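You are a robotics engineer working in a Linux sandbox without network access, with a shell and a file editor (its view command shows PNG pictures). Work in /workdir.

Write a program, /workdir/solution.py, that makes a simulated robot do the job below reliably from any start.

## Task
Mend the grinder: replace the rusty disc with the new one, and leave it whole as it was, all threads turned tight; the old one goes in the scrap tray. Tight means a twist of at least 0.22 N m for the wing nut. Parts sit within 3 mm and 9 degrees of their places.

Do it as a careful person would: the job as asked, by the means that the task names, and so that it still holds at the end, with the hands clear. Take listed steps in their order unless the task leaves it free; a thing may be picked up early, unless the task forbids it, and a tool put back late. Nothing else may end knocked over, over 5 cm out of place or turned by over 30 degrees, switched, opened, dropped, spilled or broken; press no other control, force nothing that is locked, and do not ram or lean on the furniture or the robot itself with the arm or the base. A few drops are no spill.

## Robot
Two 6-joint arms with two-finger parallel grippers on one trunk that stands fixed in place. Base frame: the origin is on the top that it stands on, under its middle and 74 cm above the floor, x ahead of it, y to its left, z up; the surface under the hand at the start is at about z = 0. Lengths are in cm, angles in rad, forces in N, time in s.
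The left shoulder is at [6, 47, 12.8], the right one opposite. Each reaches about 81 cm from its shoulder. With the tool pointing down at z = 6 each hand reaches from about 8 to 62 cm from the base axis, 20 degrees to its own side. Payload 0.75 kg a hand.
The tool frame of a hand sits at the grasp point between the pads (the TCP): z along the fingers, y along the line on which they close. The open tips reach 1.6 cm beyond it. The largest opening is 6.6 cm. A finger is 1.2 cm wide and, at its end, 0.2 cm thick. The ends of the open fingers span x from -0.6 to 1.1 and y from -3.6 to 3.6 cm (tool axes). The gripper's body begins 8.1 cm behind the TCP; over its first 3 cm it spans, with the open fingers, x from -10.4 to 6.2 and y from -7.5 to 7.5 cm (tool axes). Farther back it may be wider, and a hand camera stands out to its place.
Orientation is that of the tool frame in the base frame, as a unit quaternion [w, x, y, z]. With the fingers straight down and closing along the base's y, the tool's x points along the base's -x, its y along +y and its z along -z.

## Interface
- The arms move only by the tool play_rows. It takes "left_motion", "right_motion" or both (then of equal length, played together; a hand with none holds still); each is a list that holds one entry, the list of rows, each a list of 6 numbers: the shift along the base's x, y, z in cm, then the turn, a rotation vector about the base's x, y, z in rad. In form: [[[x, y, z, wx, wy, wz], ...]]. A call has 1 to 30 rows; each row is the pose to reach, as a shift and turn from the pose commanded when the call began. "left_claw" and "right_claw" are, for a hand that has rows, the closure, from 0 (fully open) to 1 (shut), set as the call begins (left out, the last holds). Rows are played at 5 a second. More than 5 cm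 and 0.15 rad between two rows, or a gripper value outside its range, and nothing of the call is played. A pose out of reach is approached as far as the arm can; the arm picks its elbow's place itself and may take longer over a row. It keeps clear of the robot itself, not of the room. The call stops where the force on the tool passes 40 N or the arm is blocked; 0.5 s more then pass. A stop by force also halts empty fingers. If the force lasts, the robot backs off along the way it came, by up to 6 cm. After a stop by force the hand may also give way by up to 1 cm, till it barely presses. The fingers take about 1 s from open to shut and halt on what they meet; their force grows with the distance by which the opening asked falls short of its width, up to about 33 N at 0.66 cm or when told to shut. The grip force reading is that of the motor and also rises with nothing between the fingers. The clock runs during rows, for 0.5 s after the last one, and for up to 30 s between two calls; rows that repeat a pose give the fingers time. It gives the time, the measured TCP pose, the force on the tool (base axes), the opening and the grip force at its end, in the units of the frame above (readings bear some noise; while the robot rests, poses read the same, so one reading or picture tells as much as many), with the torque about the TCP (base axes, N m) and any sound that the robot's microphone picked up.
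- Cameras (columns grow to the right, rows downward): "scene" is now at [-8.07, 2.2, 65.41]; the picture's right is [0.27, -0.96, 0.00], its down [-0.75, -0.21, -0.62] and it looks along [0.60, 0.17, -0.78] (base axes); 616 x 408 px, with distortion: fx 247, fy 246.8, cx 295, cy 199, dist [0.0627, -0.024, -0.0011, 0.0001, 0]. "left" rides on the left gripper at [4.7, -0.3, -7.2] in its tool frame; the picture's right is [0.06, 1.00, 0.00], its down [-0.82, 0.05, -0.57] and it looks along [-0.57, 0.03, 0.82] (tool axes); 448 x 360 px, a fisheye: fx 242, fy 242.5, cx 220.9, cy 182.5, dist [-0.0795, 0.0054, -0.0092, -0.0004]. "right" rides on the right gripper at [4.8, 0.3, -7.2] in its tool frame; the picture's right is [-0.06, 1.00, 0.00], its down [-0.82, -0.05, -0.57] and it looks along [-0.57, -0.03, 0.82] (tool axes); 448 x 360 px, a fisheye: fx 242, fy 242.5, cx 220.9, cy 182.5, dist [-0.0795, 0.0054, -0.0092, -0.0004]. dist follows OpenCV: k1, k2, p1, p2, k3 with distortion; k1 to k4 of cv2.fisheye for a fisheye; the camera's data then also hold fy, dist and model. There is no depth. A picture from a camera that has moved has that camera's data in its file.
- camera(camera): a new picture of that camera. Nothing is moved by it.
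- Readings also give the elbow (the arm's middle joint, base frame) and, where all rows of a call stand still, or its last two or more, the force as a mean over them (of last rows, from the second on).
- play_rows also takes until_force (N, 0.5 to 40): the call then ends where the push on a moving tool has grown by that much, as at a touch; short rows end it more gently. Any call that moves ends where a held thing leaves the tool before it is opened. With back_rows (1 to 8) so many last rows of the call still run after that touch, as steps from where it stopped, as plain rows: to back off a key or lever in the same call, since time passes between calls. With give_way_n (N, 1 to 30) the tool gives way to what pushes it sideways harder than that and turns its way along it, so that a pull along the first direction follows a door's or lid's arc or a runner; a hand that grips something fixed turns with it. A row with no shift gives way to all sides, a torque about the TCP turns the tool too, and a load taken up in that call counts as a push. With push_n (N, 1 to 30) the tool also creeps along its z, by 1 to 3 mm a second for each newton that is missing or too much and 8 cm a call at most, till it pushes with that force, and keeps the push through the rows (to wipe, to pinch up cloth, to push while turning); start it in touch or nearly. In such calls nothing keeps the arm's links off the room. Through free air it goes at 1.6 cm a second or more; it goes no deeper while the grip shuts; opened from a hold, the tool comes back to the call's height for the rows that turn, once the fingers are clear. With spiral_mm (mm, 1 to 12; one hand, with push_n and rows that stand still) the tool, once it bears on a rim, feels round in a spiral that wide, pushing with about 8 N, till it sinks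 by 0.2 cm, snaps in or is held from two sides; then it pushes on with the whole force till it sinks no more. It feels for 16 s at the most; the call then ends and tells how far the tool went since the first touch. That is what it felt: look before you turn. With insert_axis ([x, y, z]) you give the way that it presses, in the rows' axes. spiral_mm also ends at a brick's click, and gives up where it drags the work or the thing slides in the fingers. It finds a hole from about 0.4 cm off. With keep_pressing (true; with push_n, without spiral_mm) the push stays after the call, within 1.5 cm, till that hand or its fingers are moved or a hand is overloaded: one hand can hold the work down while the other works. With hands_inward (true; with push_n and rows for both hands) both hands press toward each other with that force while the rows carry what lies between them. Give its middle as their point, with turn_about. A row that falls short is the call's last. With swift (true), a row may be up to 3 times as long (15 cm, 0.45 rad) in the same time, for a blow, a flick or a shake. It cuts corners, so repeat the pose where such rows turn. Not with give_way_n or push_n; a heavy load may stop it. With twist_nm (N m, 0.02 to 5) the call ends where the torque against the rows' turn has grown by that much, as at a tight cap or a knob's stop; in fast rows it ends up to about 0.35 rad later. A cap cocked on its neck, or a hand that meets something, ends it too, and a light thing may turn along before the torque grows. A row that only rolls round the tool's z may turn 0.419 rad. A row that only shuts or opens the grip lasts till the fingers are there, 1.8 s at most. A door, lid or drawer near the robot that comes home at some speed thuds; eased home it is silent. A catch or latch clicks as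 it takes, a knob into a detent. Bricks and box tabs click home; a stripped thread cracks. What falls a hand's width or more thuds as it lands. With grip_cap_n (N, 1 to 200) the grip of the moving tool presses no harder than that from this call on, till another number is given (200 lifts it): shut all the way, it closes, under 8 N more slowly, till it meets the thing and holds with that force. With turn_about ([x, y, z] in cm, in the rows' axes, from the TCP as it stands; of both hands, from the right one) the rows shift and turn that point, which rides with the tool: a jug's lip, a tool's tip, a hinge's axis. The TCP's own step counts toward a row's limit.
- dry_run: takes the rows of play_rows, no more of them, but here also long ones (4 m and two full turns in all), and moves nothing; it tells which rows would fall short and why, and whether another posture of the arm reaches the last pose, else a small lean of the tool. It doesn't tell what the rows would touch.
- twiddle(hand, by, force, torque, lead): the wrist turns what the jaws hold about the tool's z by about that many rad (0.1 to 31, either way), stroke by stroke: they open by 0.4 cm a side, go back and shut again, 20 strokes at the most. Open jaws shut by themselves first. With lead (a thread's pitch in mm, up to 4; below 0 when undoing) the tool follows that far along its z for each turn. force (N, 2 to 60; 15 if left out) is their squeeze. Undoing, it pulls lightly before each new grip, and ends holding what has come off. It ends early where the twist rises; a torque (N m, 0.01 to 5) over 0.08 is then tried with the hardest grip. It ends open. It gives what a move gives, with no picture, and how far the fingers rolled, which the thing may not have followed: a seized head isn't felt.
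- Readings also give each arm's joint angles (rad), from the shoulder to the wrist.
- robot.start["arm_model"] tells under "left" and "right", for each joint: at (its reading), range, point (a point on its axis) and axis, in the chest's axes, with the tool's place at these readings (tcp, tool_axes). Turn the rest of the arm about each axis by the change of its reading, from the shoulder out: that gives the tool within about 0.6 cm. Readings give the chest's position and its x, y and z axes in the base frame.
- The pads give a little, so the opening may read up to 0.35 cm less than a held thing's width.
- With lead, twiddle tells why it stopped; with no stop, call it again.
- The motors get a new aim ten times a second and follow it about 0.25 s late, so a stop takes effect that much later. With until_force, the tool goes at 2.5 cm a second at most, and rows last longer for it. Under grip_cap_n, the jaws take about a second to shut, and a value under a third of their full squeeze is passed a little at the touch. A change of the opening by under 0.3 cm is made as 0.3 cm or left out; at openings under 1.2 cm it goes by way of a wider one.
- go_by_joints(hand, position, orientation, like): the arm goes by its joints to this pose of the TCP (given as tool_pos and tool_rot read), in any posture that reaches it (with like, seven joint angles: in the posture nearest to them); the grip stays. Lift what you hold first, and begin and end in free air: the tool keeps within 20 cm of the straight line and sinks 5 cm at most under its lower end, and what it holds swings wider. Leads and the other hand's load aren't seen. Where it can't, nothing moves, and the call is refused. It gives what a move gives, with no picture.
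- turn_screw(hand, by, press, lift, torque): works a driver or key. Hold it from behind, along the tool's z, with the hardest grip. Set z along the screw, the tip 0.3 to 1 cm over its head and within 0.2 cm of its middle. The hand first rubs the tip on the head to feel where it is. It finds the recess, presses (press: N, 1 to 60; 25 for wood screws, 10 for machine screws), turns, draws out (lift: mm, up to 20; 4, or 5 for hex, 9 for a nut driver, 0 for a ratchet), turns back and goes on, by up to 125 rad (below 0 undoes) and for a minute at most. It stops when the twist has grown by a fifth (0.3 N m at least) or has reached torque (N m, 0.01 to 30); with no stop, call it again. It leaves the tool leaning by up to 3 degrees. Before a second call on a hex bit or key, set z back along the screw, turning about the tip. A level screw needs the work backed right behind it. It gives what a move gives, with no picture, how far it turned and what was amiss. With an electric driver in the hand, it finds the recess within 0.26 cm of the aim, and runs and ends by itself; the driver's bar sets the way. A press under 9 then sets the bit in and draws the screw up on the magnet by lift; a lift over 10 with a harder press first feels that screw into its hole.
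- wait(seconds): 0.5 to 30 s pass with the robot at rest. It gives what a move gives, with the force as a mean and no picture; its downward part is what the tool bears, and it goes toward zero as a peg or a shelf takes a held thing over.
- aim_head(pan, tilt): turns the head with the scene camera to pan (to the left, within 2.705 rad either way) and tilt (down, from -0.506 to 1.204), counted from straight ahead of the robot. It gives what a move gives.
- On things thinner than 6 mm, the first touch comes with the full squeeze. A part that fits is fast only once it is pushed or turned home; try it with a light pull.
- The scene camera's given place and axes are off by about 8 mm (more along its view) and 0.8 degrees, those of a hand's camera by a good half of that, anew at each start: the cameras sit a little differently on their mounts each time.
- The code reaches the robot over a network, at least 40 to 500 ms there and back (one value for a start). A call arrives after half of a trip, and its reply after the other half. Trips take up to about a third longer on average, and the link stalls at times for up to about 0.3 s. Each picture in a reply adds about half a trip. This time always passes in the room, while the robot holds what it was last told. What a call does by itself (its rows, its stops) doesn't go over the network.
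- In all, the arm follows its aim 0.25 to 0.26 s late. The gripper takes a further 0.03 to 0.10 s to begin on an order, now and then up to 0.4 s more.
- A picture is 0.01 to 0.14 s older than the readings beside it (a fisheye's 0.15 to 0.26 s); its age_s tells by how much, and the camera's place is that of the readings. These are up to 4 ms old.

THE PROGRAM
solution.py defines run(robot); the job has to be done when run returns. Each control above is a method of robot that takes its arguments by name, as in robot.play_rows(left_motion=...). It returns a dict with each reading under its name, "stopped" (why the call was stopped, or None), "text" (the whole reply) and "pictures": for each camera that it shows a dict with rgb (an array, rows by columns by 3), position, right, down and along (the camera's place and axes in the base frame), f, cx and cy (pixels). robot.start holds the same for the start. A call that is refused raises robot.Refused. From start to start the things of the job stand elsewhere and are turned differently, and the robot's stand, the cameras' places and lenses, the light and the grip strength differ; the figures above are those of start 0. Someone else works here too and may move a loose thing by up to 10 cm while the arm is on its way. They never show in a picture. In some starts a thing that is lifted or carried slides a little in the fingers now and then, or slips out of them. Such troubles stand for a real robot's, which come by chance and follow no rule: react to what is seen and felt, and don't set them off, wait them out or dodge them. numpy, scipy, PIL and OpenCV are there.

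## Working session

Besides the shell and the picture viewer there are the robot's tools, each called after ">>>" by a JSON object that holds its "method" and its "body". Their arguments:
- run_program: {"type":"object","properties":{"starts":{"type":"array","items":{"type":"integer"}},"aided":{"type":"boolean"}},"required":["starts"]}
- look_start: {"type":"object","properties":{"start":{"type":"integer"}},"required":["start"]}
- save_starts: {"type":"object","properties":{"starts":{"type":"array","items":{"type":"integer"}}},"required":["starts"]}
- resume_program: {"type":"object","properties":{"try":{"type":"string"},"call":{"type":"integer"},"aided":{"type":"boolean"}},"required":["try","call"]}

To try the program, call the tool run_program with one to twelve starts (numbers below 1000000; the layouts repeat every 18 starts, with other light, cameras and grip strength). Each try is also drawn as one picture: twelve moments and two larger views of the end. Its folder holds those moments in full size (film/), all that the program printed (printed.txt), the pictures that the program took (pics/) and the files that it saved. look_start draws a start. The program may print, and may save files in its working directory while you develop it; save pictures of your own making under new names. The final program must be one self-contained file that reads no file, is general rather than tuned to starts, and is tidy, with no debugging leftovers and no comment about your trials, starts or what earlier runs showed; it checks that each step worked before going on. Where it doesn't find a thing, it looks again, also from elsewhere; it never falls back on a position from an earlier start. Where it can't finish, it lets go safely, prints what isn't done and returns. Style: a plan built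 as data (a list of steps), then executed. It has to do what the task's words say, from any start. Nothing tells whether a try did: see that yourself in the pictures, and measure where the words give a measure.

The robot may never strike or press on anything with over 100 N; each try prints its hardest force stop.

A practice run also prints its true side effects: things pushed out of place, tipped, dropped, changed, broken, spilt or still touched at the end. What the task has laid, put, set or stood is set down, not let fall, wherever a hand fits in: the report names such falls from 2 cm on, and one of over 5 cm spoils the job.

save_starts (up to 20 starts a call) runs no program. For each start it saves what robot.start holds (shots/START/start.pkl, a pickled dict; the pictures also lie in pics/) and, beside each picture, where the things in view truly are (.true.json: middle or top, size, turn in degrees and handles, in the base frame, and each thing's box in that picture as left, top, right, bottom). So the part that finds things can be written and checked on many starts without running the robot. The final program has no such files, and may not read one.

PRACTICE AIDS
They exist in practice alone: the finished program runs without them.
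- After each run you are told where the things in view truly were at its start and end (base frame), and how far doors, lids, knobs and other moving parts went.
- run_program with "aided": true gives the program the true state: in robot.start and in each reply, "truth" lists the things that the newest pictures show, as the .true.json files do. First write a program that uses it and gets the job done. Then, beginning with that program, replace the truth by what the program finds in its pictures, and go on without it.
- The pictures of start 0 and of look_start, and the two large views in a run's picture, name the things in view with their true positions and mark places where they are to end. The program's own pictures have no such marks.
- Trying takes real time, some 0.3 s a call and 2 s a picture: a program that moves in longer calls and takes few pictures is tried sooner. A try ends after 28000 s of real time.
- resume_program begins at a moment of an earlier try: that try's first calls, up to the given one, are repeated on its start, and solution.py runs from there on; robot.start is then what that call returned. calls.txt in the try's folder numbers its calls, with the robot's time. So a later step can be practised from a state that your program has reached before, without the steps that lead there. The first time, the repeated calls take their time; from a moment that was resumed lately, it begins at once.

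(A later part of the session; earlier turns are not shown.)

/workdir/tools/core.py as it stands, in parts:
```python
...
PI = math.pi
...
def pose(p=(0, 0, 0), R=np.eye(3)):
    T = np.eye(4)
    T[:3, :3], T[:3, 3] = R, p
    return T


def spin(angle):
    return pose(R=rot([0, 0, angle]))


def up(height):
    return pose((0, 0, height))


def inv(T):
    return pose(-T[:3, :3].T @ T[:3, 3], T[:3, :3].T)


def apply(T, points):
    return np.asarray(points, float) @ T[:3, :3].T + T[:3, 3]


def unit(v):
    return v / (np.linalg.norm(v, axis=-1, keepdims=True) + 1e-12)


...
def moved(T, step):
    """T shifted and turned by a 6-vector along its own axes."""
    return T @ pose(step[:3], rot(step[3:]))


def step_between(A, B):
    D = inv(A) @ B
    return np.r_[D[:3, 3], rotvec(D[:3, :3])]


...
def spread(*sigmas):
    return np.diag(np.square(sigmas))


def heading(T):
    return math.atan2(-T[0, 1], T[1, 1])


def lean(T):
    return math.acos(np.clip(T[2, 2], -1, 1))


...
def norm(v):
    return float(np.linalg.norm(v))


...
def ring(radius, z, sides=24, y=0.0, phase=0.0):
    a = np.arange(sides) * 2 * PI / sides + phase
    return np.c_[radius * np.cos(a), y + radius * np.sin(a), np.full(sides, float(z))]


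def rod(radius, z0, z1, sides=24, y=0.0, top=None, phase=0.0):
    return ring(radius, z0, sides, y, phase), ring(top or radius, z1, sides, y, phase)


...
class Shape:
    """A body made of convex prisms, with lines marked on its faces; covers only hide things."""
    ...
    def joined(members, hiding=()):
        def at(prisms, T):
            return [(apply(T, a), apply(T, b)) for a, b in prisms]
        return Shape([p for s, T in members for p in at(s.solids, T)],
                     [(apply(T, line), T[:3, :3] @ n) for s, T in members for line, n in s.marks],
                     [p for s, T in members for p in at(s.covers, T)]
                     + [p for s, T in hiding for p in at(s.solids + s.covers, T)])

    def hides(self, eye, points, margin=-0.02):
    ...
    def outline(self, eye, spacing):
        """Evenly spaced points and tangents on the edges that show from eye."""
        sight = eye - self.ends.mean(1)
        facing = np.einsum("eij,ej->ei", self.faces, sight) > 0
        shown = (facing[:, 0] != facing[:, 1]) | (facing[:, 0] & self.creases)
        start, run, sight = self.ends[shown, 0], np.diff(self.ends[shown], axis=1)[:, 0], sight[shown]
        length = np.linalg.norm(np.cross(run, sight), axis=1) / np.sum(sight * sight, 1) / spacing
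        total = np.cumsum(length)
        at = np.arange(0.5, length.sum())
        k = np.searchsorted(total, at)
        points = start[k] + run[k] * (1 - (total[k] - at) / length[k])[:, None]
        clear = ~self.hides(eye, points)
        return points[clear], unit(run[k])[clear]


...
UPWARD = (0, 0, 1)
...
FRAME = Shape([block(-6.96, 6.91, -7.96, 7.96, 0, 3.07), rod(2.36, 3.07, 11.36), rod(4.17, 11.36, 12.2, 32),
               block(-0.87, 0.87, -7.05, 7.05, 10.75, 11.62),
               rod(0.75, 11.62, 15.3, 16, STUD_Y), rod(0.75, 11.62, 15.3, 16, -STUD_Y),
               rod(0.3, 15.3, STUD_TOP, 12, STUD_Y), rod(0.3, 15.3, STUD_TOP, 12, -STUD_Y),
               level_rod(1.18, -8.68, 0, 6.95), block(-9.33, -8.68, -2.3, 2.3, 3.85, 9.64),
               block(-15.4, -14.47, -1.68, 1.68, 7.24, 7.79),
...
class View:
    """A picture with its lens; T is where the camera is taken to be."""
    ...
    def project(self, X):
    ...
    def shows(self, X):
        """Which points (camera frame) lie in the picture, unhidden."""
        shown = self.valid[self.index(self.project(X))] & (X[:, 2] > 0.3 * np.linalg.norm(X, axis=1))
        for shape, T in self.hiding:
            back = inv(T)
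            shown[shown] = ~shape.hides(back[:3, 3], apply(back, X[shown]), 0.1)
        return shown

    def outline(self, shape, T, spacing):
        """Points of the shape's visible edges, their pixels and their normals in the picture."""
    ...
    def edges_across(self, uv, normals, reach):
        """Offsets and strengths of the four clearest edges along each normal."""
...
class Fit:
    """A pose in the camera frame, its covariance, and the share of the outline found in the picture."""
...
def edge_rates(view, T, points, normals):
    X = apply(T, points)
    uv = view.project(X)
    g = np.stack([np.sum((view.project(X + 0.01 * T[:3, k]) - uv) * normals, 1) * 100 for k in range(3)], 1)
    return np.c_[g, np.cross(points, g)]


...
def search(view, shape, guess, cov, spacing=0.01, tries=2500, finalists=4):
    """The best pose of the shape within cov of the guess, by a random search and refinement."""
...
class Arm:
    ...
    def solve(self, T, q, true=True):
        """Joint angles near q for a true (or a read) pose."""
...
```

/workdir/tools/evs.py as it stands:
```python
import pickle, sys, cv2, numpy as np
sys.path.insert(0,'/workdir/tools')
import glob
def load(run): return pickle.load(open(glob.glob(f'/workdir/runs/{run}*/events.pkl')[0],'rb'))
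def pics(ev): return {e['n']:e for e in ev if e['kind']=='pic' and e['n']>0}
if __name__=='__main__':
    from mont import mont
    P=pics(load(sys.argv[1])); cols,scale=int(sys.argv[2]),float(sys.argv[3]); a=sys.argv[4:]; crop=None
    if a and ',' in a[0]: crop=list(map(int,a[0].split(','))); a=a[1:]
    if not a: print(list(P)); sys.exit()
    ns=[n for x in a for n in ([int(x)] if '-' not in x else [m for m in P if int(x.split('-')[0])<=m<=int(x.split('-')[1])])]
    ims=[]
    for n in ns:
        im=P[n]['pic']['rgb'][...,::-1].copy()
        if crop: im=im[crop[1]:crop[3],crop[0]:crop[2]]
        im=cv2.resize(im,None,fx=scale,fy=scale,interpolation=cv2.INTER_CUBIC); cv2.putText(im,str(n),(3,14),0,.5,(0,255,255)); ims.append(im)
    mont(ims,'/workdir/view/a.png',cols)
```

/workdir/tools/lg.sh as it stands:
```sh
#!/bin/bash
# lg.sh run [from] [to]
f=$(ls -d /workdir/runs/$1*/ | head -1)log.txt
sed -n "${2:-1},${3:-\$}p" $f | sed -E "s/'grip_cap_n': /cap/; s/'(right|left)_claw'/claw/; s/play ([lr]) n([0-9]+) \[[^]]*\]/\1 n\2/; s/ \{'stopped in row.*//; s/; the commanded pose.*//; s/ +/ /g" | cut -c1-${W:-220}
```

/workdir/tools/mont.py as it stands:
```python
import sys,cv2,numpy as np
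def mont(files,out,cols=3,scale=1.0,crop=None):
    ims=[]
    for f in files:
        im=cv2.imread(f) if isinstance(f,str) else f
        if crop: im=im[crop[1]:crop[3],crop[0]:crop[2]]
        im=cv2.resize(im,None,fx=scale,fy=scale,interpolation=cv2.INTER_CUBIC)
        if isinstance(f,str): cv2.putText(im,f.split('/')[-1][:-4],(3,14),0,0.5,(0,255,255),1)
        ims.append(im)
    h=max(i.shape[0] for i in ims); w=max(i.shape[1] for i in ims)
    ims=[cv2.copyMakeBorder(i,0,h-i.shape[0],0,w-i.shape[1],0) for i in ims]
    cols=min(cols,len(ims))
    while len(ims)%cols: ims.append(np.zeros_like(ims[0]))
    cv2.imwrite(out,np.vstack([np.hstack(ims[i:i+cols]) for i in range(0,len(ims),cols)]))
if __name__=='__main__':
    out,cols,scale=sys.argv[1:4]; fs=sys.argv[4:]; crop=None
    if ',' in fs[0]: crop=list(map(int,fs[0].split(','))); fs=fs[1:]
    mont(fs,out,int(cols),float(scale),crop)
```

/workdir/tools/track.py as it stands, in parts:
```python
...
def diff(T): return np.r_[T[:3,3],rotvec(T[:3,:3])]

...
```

View /workdir/view/b.png

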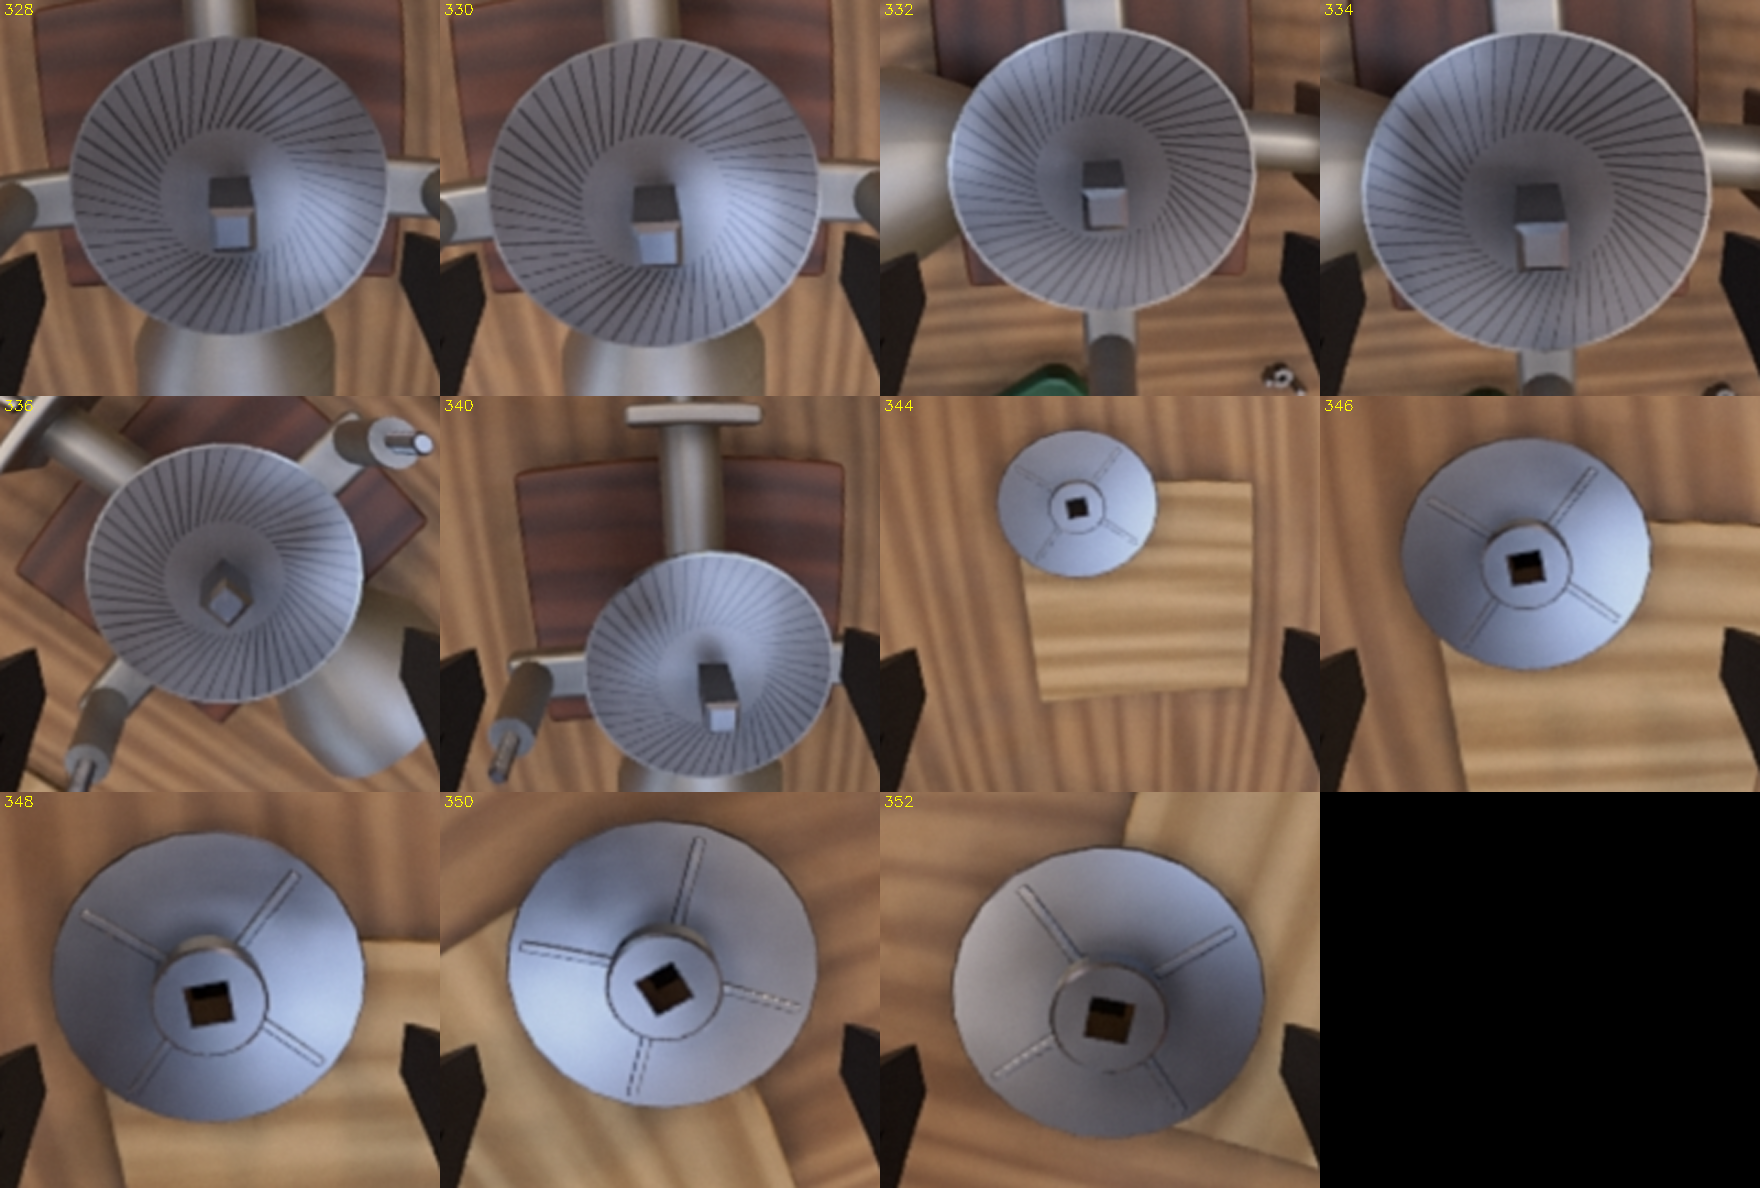

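View /workdir/view/a.png

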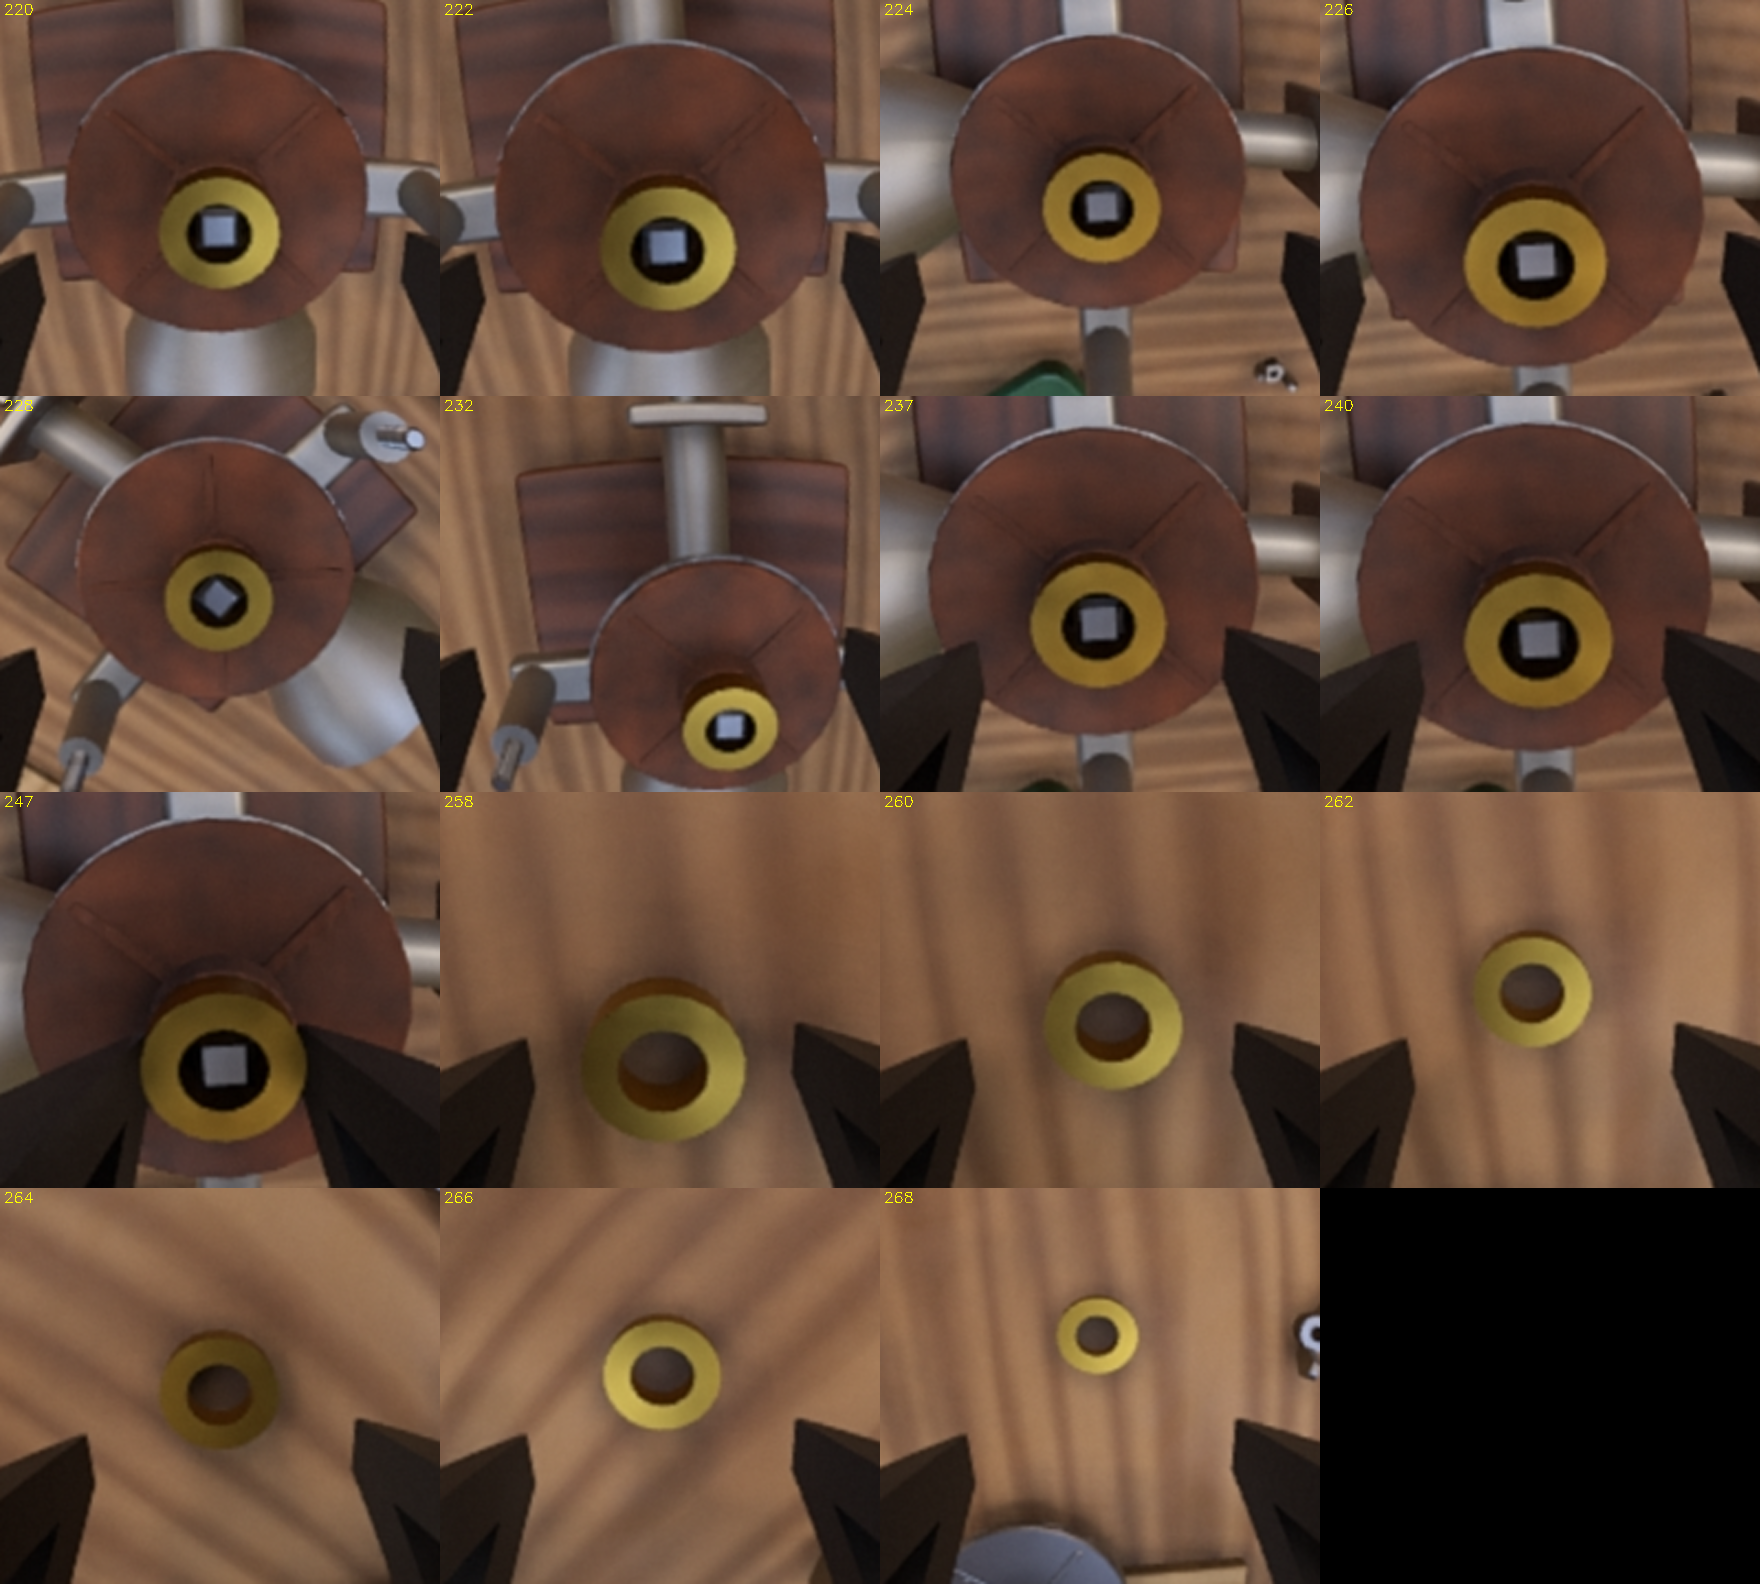

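```bash
cd /workdir && cat > tools/pfit.py <<'EOF'
import sys; sys.path.insert(0,'/workdir/tools')
from core import *
from evs import load, pics
from mont import mont
np.set_printoptions(precision=3, suppress=True, linewidth=200)
def mkview(e, fit=None):
    v = View(e['pic'])
    if fit is not None:
        v.hiding = [(Shape(*s), T) for s, T in fit['hiding']]; v.T = fit['camT']
    return v
def oidx(shape, eye, spacing):
    sight = eye - shape.ends.mean(1)
    facing = np.einsum("eij,ej->ei", shape.faces, sight) > 0
    shown = np.flatnonzero((facing[:, 0] != facing[:, 1]) | (facing[:, 0] & shape.creases))
    start, run, sight = shape.ends[shown, 0], np.diff(shape.ends[shown], axis=1)[:, 0], sight[shown]
    length = np.linalg.norm(np.cross(run, sight), axis=1) / np.sum(sight * sight, 1) / spacing
    total = np.cumsum(length); at = np.arange(0.5, length.sum()); k = np.searchsorted(total, at)
    t = (1 - (total[k] - at) / length[k]); pts = start[k] + run[k] * t[:, None]
    c = ~shape.hides(eye, pts)
    return shown[k][c], t[c]
def pts(shape, k, t): return shape.ends[k, 0] * (1 - t[:, None]) + shape.ends[k, 1] * t[:, None]
def pfit(items, P, free, reaches=(4,3,3,2,2,2), spacing=0.005, prior=0.3):
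    """items: dict(view, make(P)->Shape, T, guess, cov)"""
    P = dict(P); P0 = dict(P); m = len(free)
    for reach in reaches:
        data = []
        for it in items:
            v, T = it['view'], it['T']; S = it['make'](P)
            k, t = oidx(S, inv(T)[:3, 3], spacing); p = pts(S, k, t); X = apply(T, p); ok = v.shows(X)
            k, t, p, X = k[ok], t[ok], p[ok], X[ok]; uv = v.project(X)
            al = unit(v.project(apply(T, pts(S, k, t + 0.01))) - uv); n = al[:, ::-1] * [1, -1]
            Jp = np.stack([np.sum((v.project(apply(T, pts(it['make']({**P, f: P[f] + 1e-3}), k, t))) - uv) * n, 1) * 1e3 for f in free], 1) if m else np.zeros((len(k), 0))
            data.append((Jp, edge_rates(v, T, p, n), *v.edges_across(uv, n, reach)))
        N = m + 6 * len(items); step = np.zeros(N)
        for width in np.geomspace(max(reach / 2, .7), .5, 6):
            H = np.zeros((N, N)); b = np.zeros(N); H[:m, :m] = np.eye(m) / prior ** 2; b[:m] = -np.array([P[f] - P0[f] for f in free]) / prior ** 2
            sc = []
            for i, (it, (Jp, J, off, st)) in enumerate(zip(items, data)):
                ix = np.r_[:m, m + 6 * i:m + 6 * i + 6]; JJ = np.c_[Jp, J]
                w = st * np.exp(-.5 * ((off - (JJ @ step[ix])[:, None]) / width) ** 2); tot = w.sum(1) + 1e-9
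                wt = tot / (tot + .25) / (1 + width ** 2); sc.append(w.max(1).mean())
                H[np.ix_(ix, ix)] += JJ.T @ (JJ * wt[:, None]); b[ix] += JJ.T @ (wt * (w * off).sum(1) / tot)
                K = np.linalg.inv(it['cov']); H[np.ix_(ix[m:], ix[m:])] += K; b[ix[m:]] -= K @ step_between(it['guess'], it['T'])
            step = np.linalg.solve(H, b)
        for j, f in enumerate(free): P[f] += step[j]
        for i, it in enumerate(items): it['T'] = moved(it['T'], step[m + 6 * i:m + 6 * i + 6])
    sd = np.sqrt(np.diag(np.linalg.inv(H)))
    print({f: (round(float(P[f]), 3), round(float(sd[j]), 3)) for j, f in enumerate(free)}); print(np.array(sc))
    return P
def draw(v, shape, T, S=4, box=None, spacing=0.008, pad=12, gam=0.8, size=None):
    p, uv, n = v.outline(shape, T, spacing)
    if box is None:
        box = np.r_[np.maximum(uv.min(0) - pad, 0), np.minimum(uv.max(0) + pad, v.size)].astype(int) if len(uv) else [0, 0, *v.size]
    if size: S = size / max(box[2] - box[0], box[3] - box[1])
    im = (255 * (v.rgb[box[1]:box[3], box[0]:box[2], ::-1] / 255.) ** gam).astype(np.uint8)
    im = cv2.resize(im, None, fx=S, fy=S, interpolation=cv2.INTER_CUBIC)
    for u in (uv - box[:2] + .5) * S - .5: cv2.circle(im, tuple(np.round(u).astype(int)), 1, (0, 255, 0), -1)
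    return im
EOF
cat > tools/f1.py <<'EOF'
from pfit import *
ev = load('018'); Pc = pics(ev); F = {e['n']: e for e in ev if e['kind'] == 'fit' and e['name'] == 'joined'}
def square(h, z): return ring(h * 2 ** .5, z, 4, phase=PI / 4)
def shaft(P): return Shape([(square(P['sh'], P['s0']), square(P['sh'], P['s1'])), (square(P['sh'], P['s1']), square(P['st'], P['s2']))], [(square(P['sh'], P['s1']), UPWARD)])
def disc(P):
    ribs = []
    for a in np.arange(4) * PI / 2 + PI / 4:
        for s in (1, -1):
            ribs.append((apply(spin(a), [[P['hr'] + .1, s * P['rw'], P['rz0']], [3.8, s * P['rw'], P['rz1']]]), UPWARD))
    return Shape([rod(P['R'], 0, P['rim'], 32), rod(P['hr'], P['cone'], P['h'])], [(square(P['hole'], P['h']), UPWARD)] + ribs, [rod(P['R'], P['rim'], P['cone'], 32, top=P['hr'])])
def collar(P): return Shape([rod(P['cr'], 0, P['ch'])], [(ring(P['cb'], P['ch']), UPWARD)])
P = dict(sh=.5, s0=12.2, s1=14.85, s2=15.1, st=.38, R=4.2, rim=.5, hr=1.34, cone=1.2, h=2.0, hole=.55, rw=.1, rz0=1.3, rz1=.7, cr=1.345, ch=1., cb=.72)
items = []
for n in (328, 330, 332, 334, 336, 340):
    items.append(dict(view=mkview(Pc[n], F[n]), make=lambda P: Shape.joined([(FRAME, pose()), (shaft(P), pose())]), T=F[n]['T'], guess=F[n]['T'], cov=F[n]['cov'], show=shaft))
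P = pfit(items, P, ['sh', 's0', 's1', 's2', 'st'])
mont([draw(i['view'], shaft(P), i['T'], size=300) for i in items], '/workdir/view/a.png', 6)
# new disc
T0 = pose((23.4, -28.4, 0.9))
it2 = []
for n in (346, 348, 350, 352):
    v = mkview(Pc[n]); g = inv(v.T) @ T0
    f = max((search(v, disc(P), g @ spin(a), spread(.8, .8, .8, .15, .15, .2)) for a in (0, .4, .8, 1.2)), key=Fit.merit); print(n, f.score, (v.T @ f.T)[:3, 3], np.degrees(lean(v.T @ f.T)), np.degrees(heading(v.T @ f.T)))
    it2.append(dict(view=v, make=disc, T=f.T, guess=f.T, cov=spread(1, 1, 1, .2, .2, .2)))
it3 = []
for n in (273, 275, 277, 279, 281, 285, 292, 295):
    it3.append(dict(view=mkview(Pc[n], F[n]), make=lambda P: Shape.joined([(FRAME, pose()), (disc(P), up(12.2))]), T=F[n]['T'], guess=F[n]['T'], cov=F[n]['cov']))
it4 = []
for n in (220, 222, 224, 226, 228, 232, 237, 240):
    it4.append(dict(view=mkview(Pc[n], F[n]), make=lambda P: Shape.joined([(FRAME, pose()), (disc(P), up(12.2)), (collar(P), up(12.2 + P['h']))]), T=F[n]['T'], guess=F[n]['T'], cov=F[n]['cov']))
P = pfit(it2 + it3 + it4, P, ['R', 'rim', 'hr', 'cone', 'h', 'hole', 'rw', 'rz0', 'rz1', 'cr', 'ch', 'cb'])
mont([draw(i['view'], disc(P), i['T'], size=440) for i in it2] + [draw(i['view'], disc(P), i['T'] @ up(12.2), size=440) for i in it3[1::2]] + [draw(i['view'], Shape.joined([(disc(P), up(12.2)), (collar(P), up(12.2 + P['h']))]), i['T'], size=440) for i in it4[1::2]], '/workdir/view/b.png', 4)
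EOF
cd tools && time python3 f1.py
```

```text
{'sh': (0.51, 0.002), 's0': (12.23, 0.031), 's1': (14.849, 0.01), 's2': (15.047, 0.19), 'st': (0.337, 0.235)}
[0.55  0.506 0.595 0.583 0.543 0.528]
346 0.6858029249446762 [ 22.189 -27.415   1.198] 2.2528122808020665 7.659811184252235
348 0.6484474688865686 [ 22.366 -27.567   1.284] 2.3235106976412134 7.231593091338514
350 0.7421779644213283 [ 22.176 -28.264   1.19 ] 2.966814179175198 6.118273687233906
352 0.6333403674255673 [ 23.099 -27.429   1.3  ] 2.1323366595258952 5.861473116628974
{'R': (4.179, 0.002), 'rim': (0.517, 0.006), 'hr': (1.378, 0.002), 'cone': (1.991, 0.014), 'h': (2.023, 0.007), 'hole': (0.518, 0.003), 'rw': (0.109, 0.005), 'rz0': (1.255, 0.268), 'rz1': (0.775, 0.026), 'cr': (1.364, 0.002), 'ch': (0.971, 0.009), 'cb': (0.739, 0.003)}
[0.699 0.644 0.736 0.635 0.542 0.538 0.539 0.537 0.531 0.532 0.536 0.531 0.62  0.611 0.617 0.595 0.587 0.601 0.614 0.608]
real	0m10.134s
user	0m10.044s
sys	0m0.339s
```

View /workdir/view/a.png

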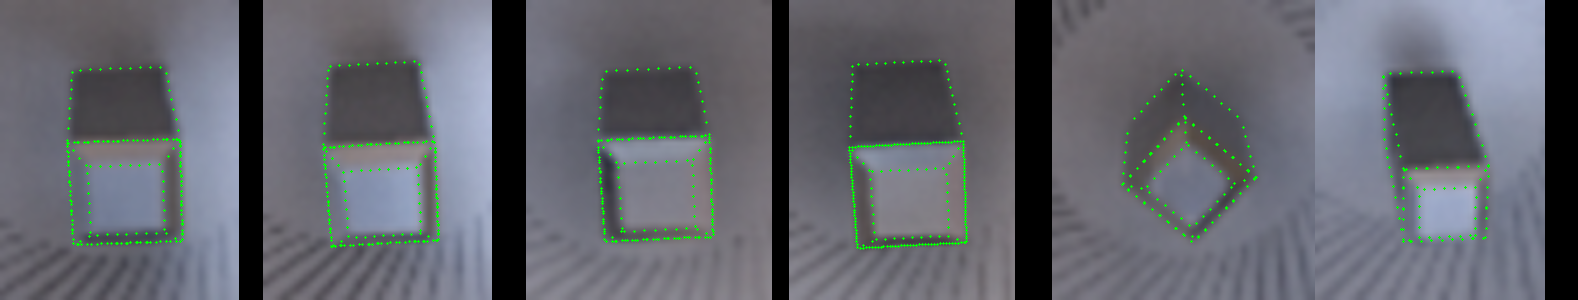

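View /workdir/view/b.png

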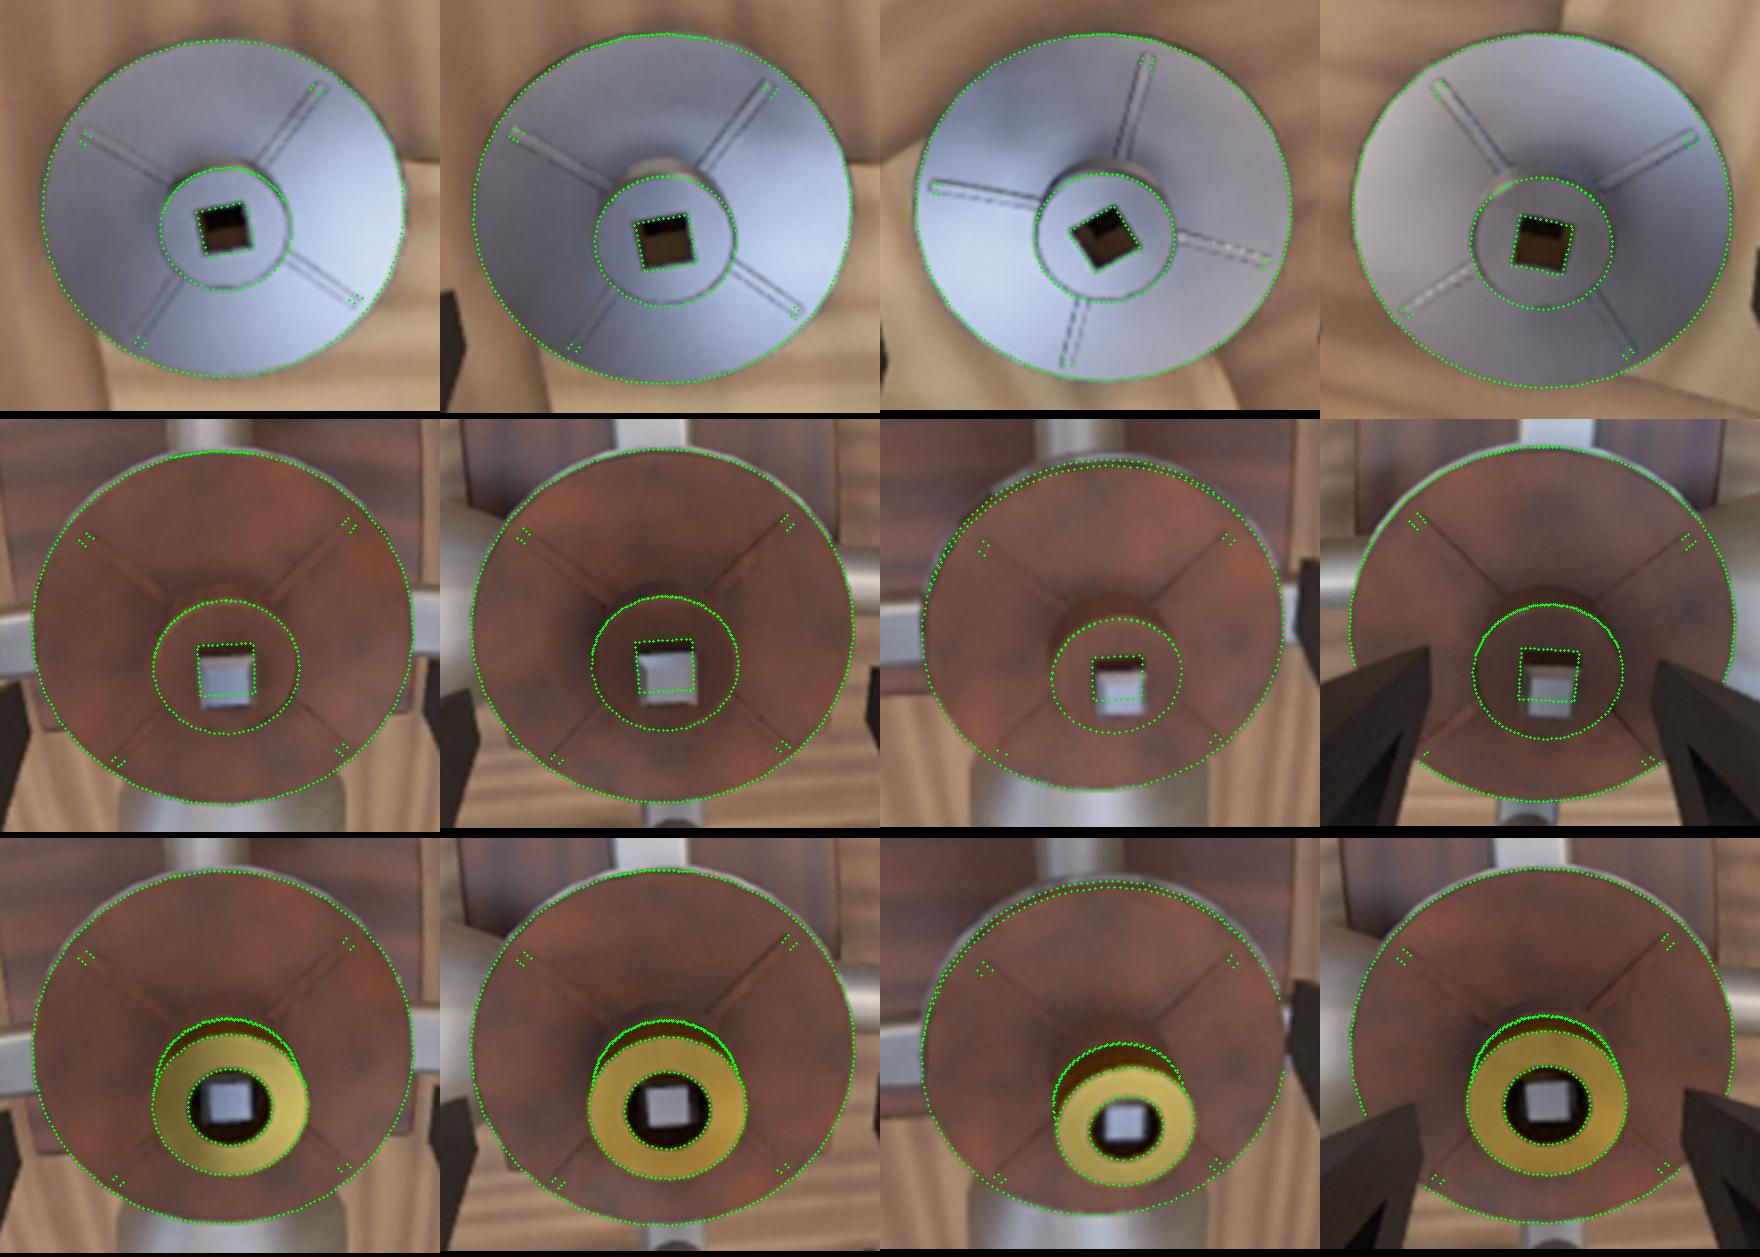

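```bash
cd /workdir/tools && sed -i "s/cone=1.2/cone=0.9/; s/rz0=1.3, rz1=.7/rz0=1.05, rz1=.75/; s/^P = pfit(it2 + it3 + it4, P, \(.*\))$/P = pfit(it2 + it3 + it4, P, \1, reaches=(2,2,2,2,2))/" f1.py && python3 f1.py | tail -2; cd ..; python3 tools/evs.py 018 4 2.6 150,50,320,220 171-181 ; W=200 tools/lg.sh 018 | grep -n -B1 -A1 "camera" | grep -v "^--" | cut -c1-150 | sed -n 1,10p; python3 tools/evs.py 018 1 1; python3 tools/evs.py 017 1 1
```

```text
{'R': (4.178, 0.002), 'rim': (0.521, 0.006), 'hr': (1.293, 0.002), 'cone': (1.565, 0.016), 'h': (2.067, 0.008), 'hole': (0.524, 0.003), 'rw': (0.127, 0.003), 'rz0': (0.94, 0.103), 'rz1': (0.861, 0.023), 'cr': (1.359, 0.002), 'ch': (0.96, 0.01), 'cb': (0.737, 0.003)}
[0.709 0.648 0.778 0.667 0.542 0.536 0.531 0.538 0.52  0.533 0.536 0.533 0.619 0.612 0.617 0.603 0.589 0.598 0.61  0.61 ]
4-#101 t216 l n6 -> [23.05 6.94 21.08] lean 0.2 hd 90 F [0.60 -0.10 -0.20] Tz 0.0 op 4.99 gf 0.1 
5:#102 camera left
6- fit joined score 0.66 n 693 strain 0.6 step [-0.11 0.05 -0.01 -0.07 -0.04 -0.12] sd [0.01 0.02 0.02 0.08 0.05 0.07] [22.97 0.75 -0.07] lean 0.1 hd 
7-#103 t219 l n6 -> [22.99 7.02 19.43] lean 0.4 hd 89 F [1.50 -3.60 0.70] Tz 0.03 op 4.99 gf 0.1 
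8:#104 camera left
9- fit joined score 0.63 n 739 strain 0.2 step [-0.01 -0.02 0.02 -0.07 -0.01 0.00] sd [0.01 0.02 0.01 0.07 0.05 0.06] [22.95 0.73 -0.04] lean 0.1 hd -
79-#161 t340 l n8 -> [23.19 7.20 20.97] lean 0.7 hd 89 F [0.40 -1.30 1.00] Tz 0.0 op 1.22 gf 33.2 
80:#162 camera left
81-=== checkpoint after step 6 call 162
85-#165 t351 l n13 -> [12.01 17.05 3.29] lean 0.3 hd 0 F [1.00 1.60 -0.50] Tz -0.01 op 1.22 gf 32.9 
[102, 104, 162, 166, 169, 171, 173, 175, 177, 179, 181, 186, 188, 192, 194, 198, 201, 203, 205, 207, 209, 211, 213, 220, 222, 224, 226, 228, 232, 237, 240, 247, 249, 253, 256, 258, 260, 262, 264, 266, 268, 273, 275, 277, 279, 281, 285, 292, 295, 300, 302, 306, 309, 311, 313, 315, 317, 319, 321, 328, 330, 332, 334, 336, 340, 344, 346, 348, 350, 352, 354]
[4, 6, 8, 12, 15, 71, 75, 77, 79, 81, 83, 85, 87, 89, 94, 96, 98, 102, 104, 169, 172, 174, 176, 178, 180, 182, 184, 186, 191, 196, 199, 201, 205, 207, 209, 211, 213, 215, 217, 219, 226, 228, 230, 232, 234, 238, 243, 245, 248, 250, 254, 256, 258, 260, 262, 264, 266, 268, 273, 275, 277, 279, 281, 285, 292, 295, 299, 301, 305, 307, 309, 311, 313, 315, 317, 319, 326, 328, 330, 332, 334, 338, 342, 344, 346, 348, 350, 352]
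```

View /workdir/view/b.png

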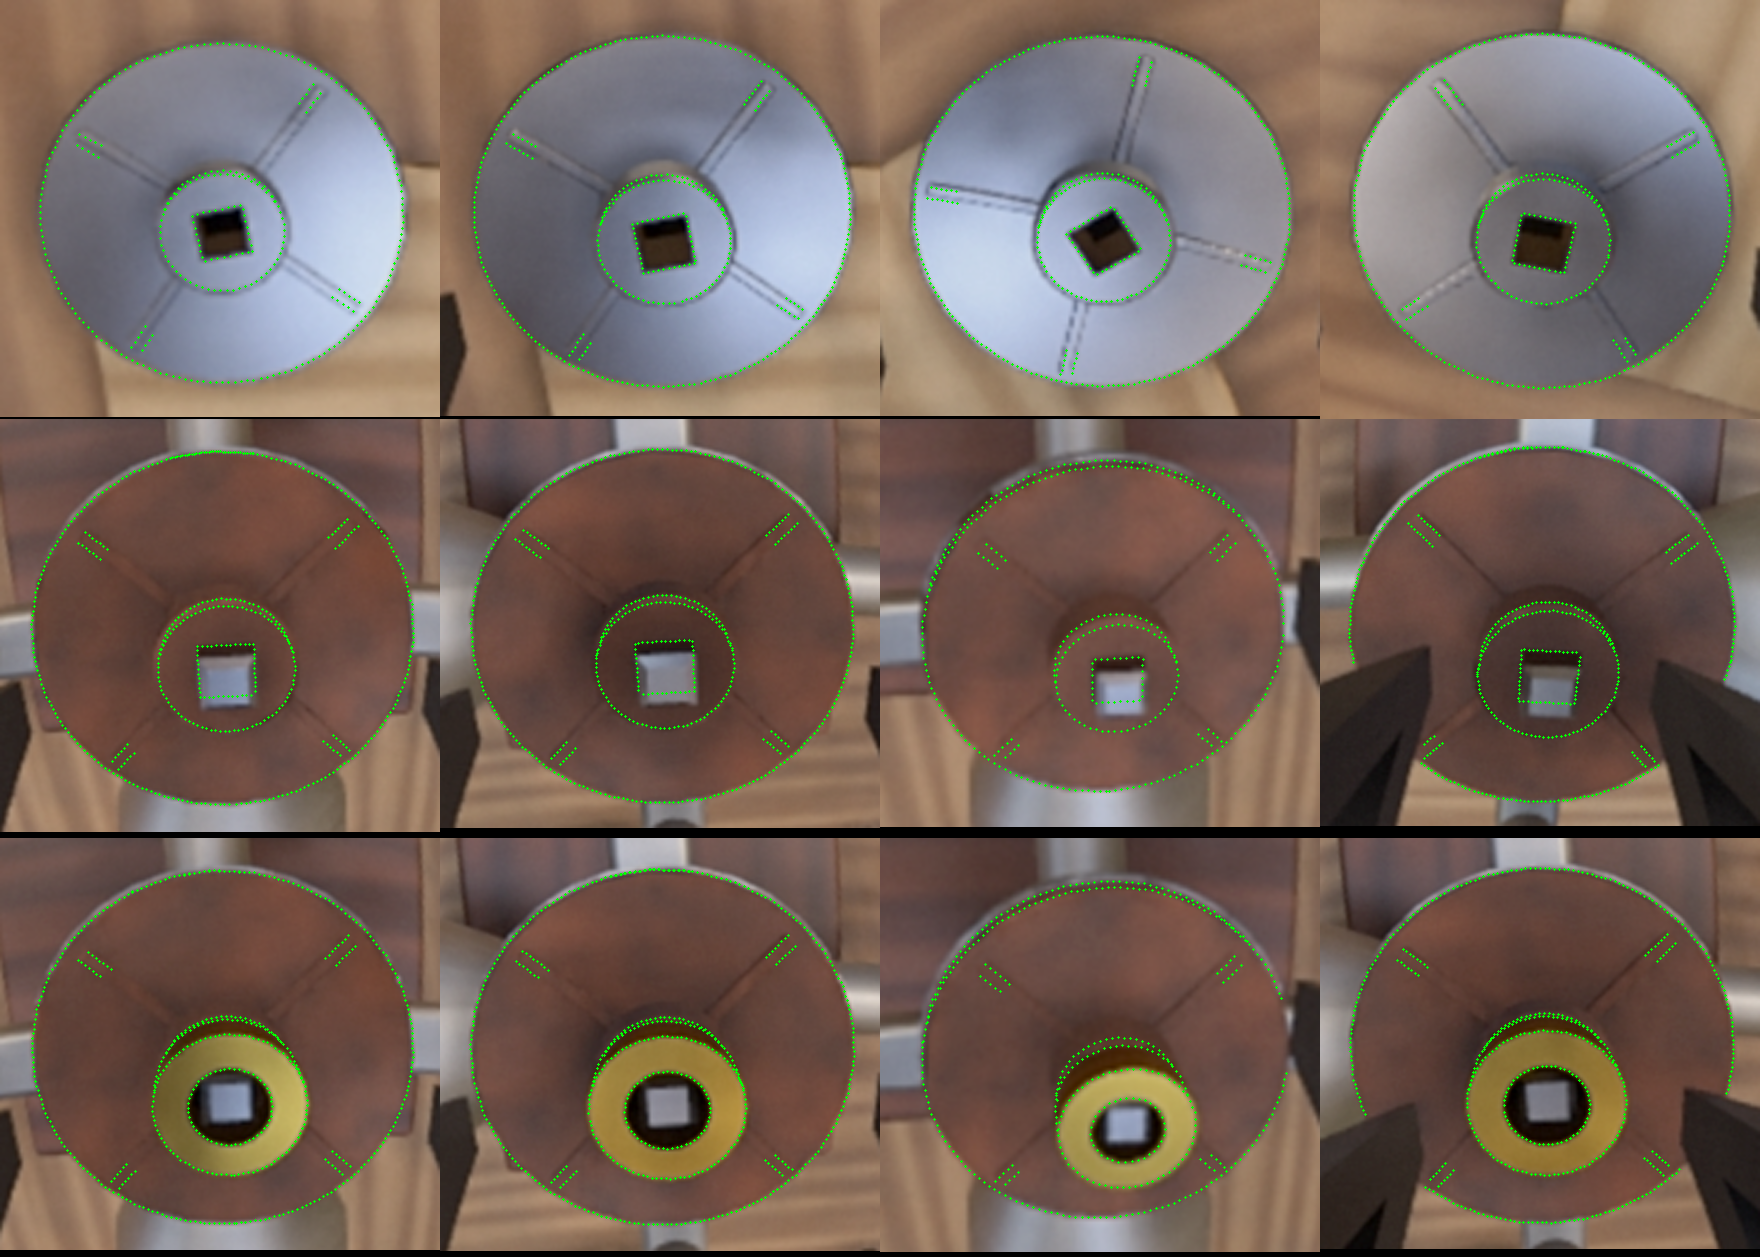

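View /workdir/view/a.png

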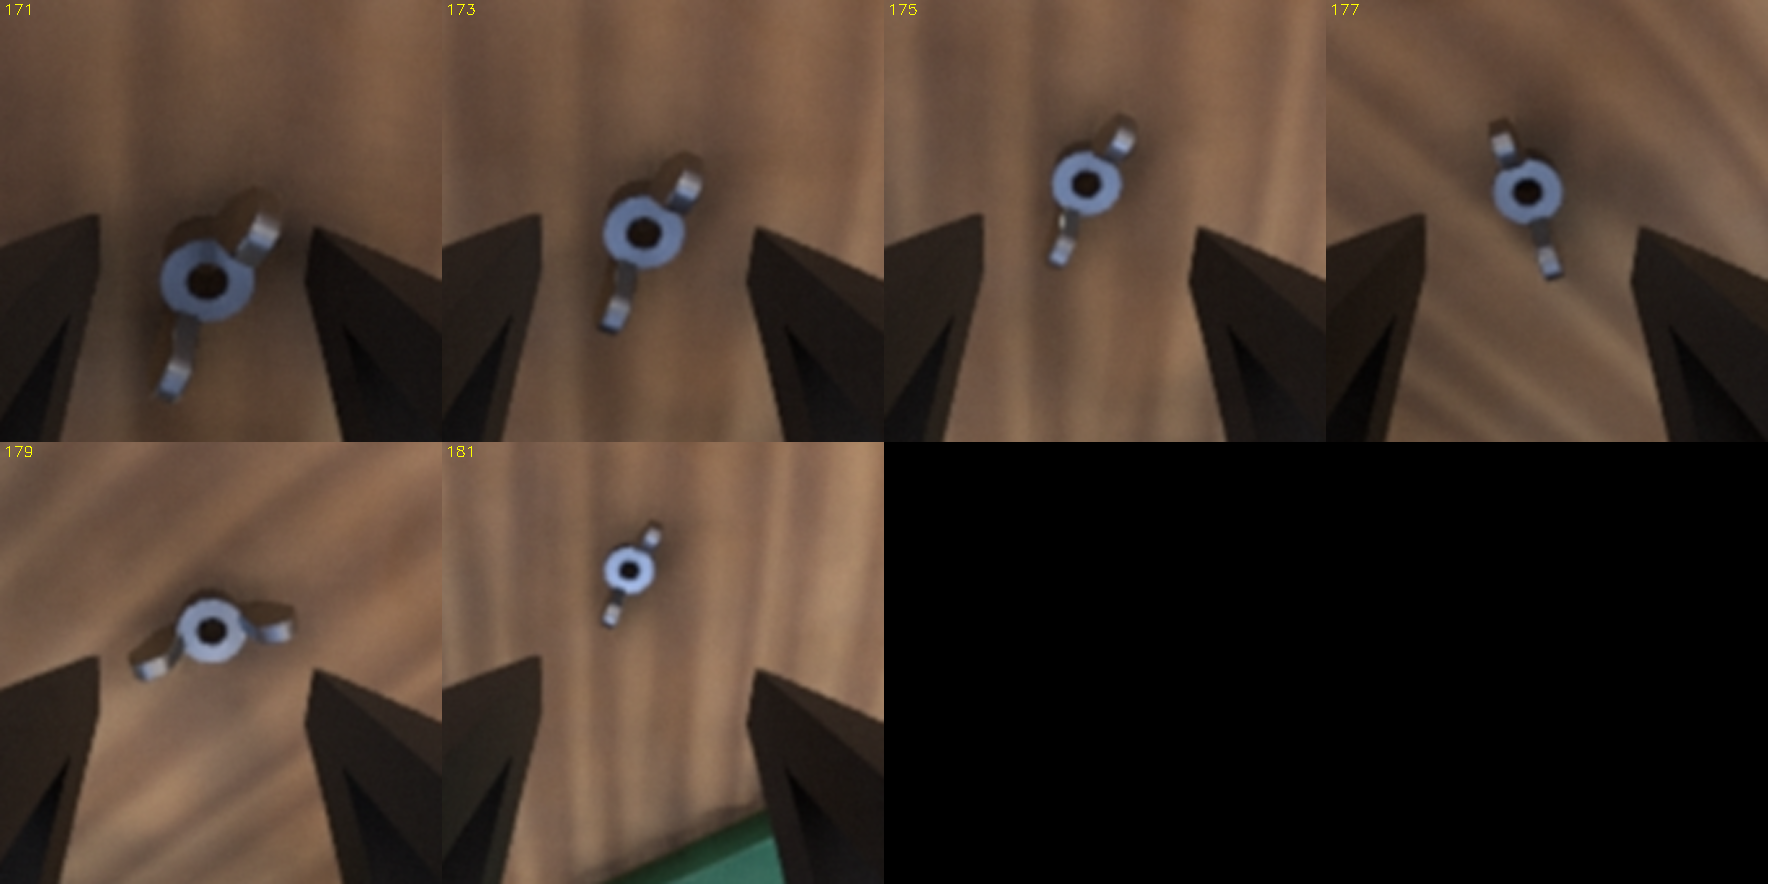

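```bash
cd /workdir && python3 tools/evs.py 018 4 1 186 192 194 198 203 205 207 209 211 213 162 166 && cp view/a.png view/b.png; python3 tools/evs.py 017 6 2.2 160,50,290,200 12-104 
```

```text
(no output)
```

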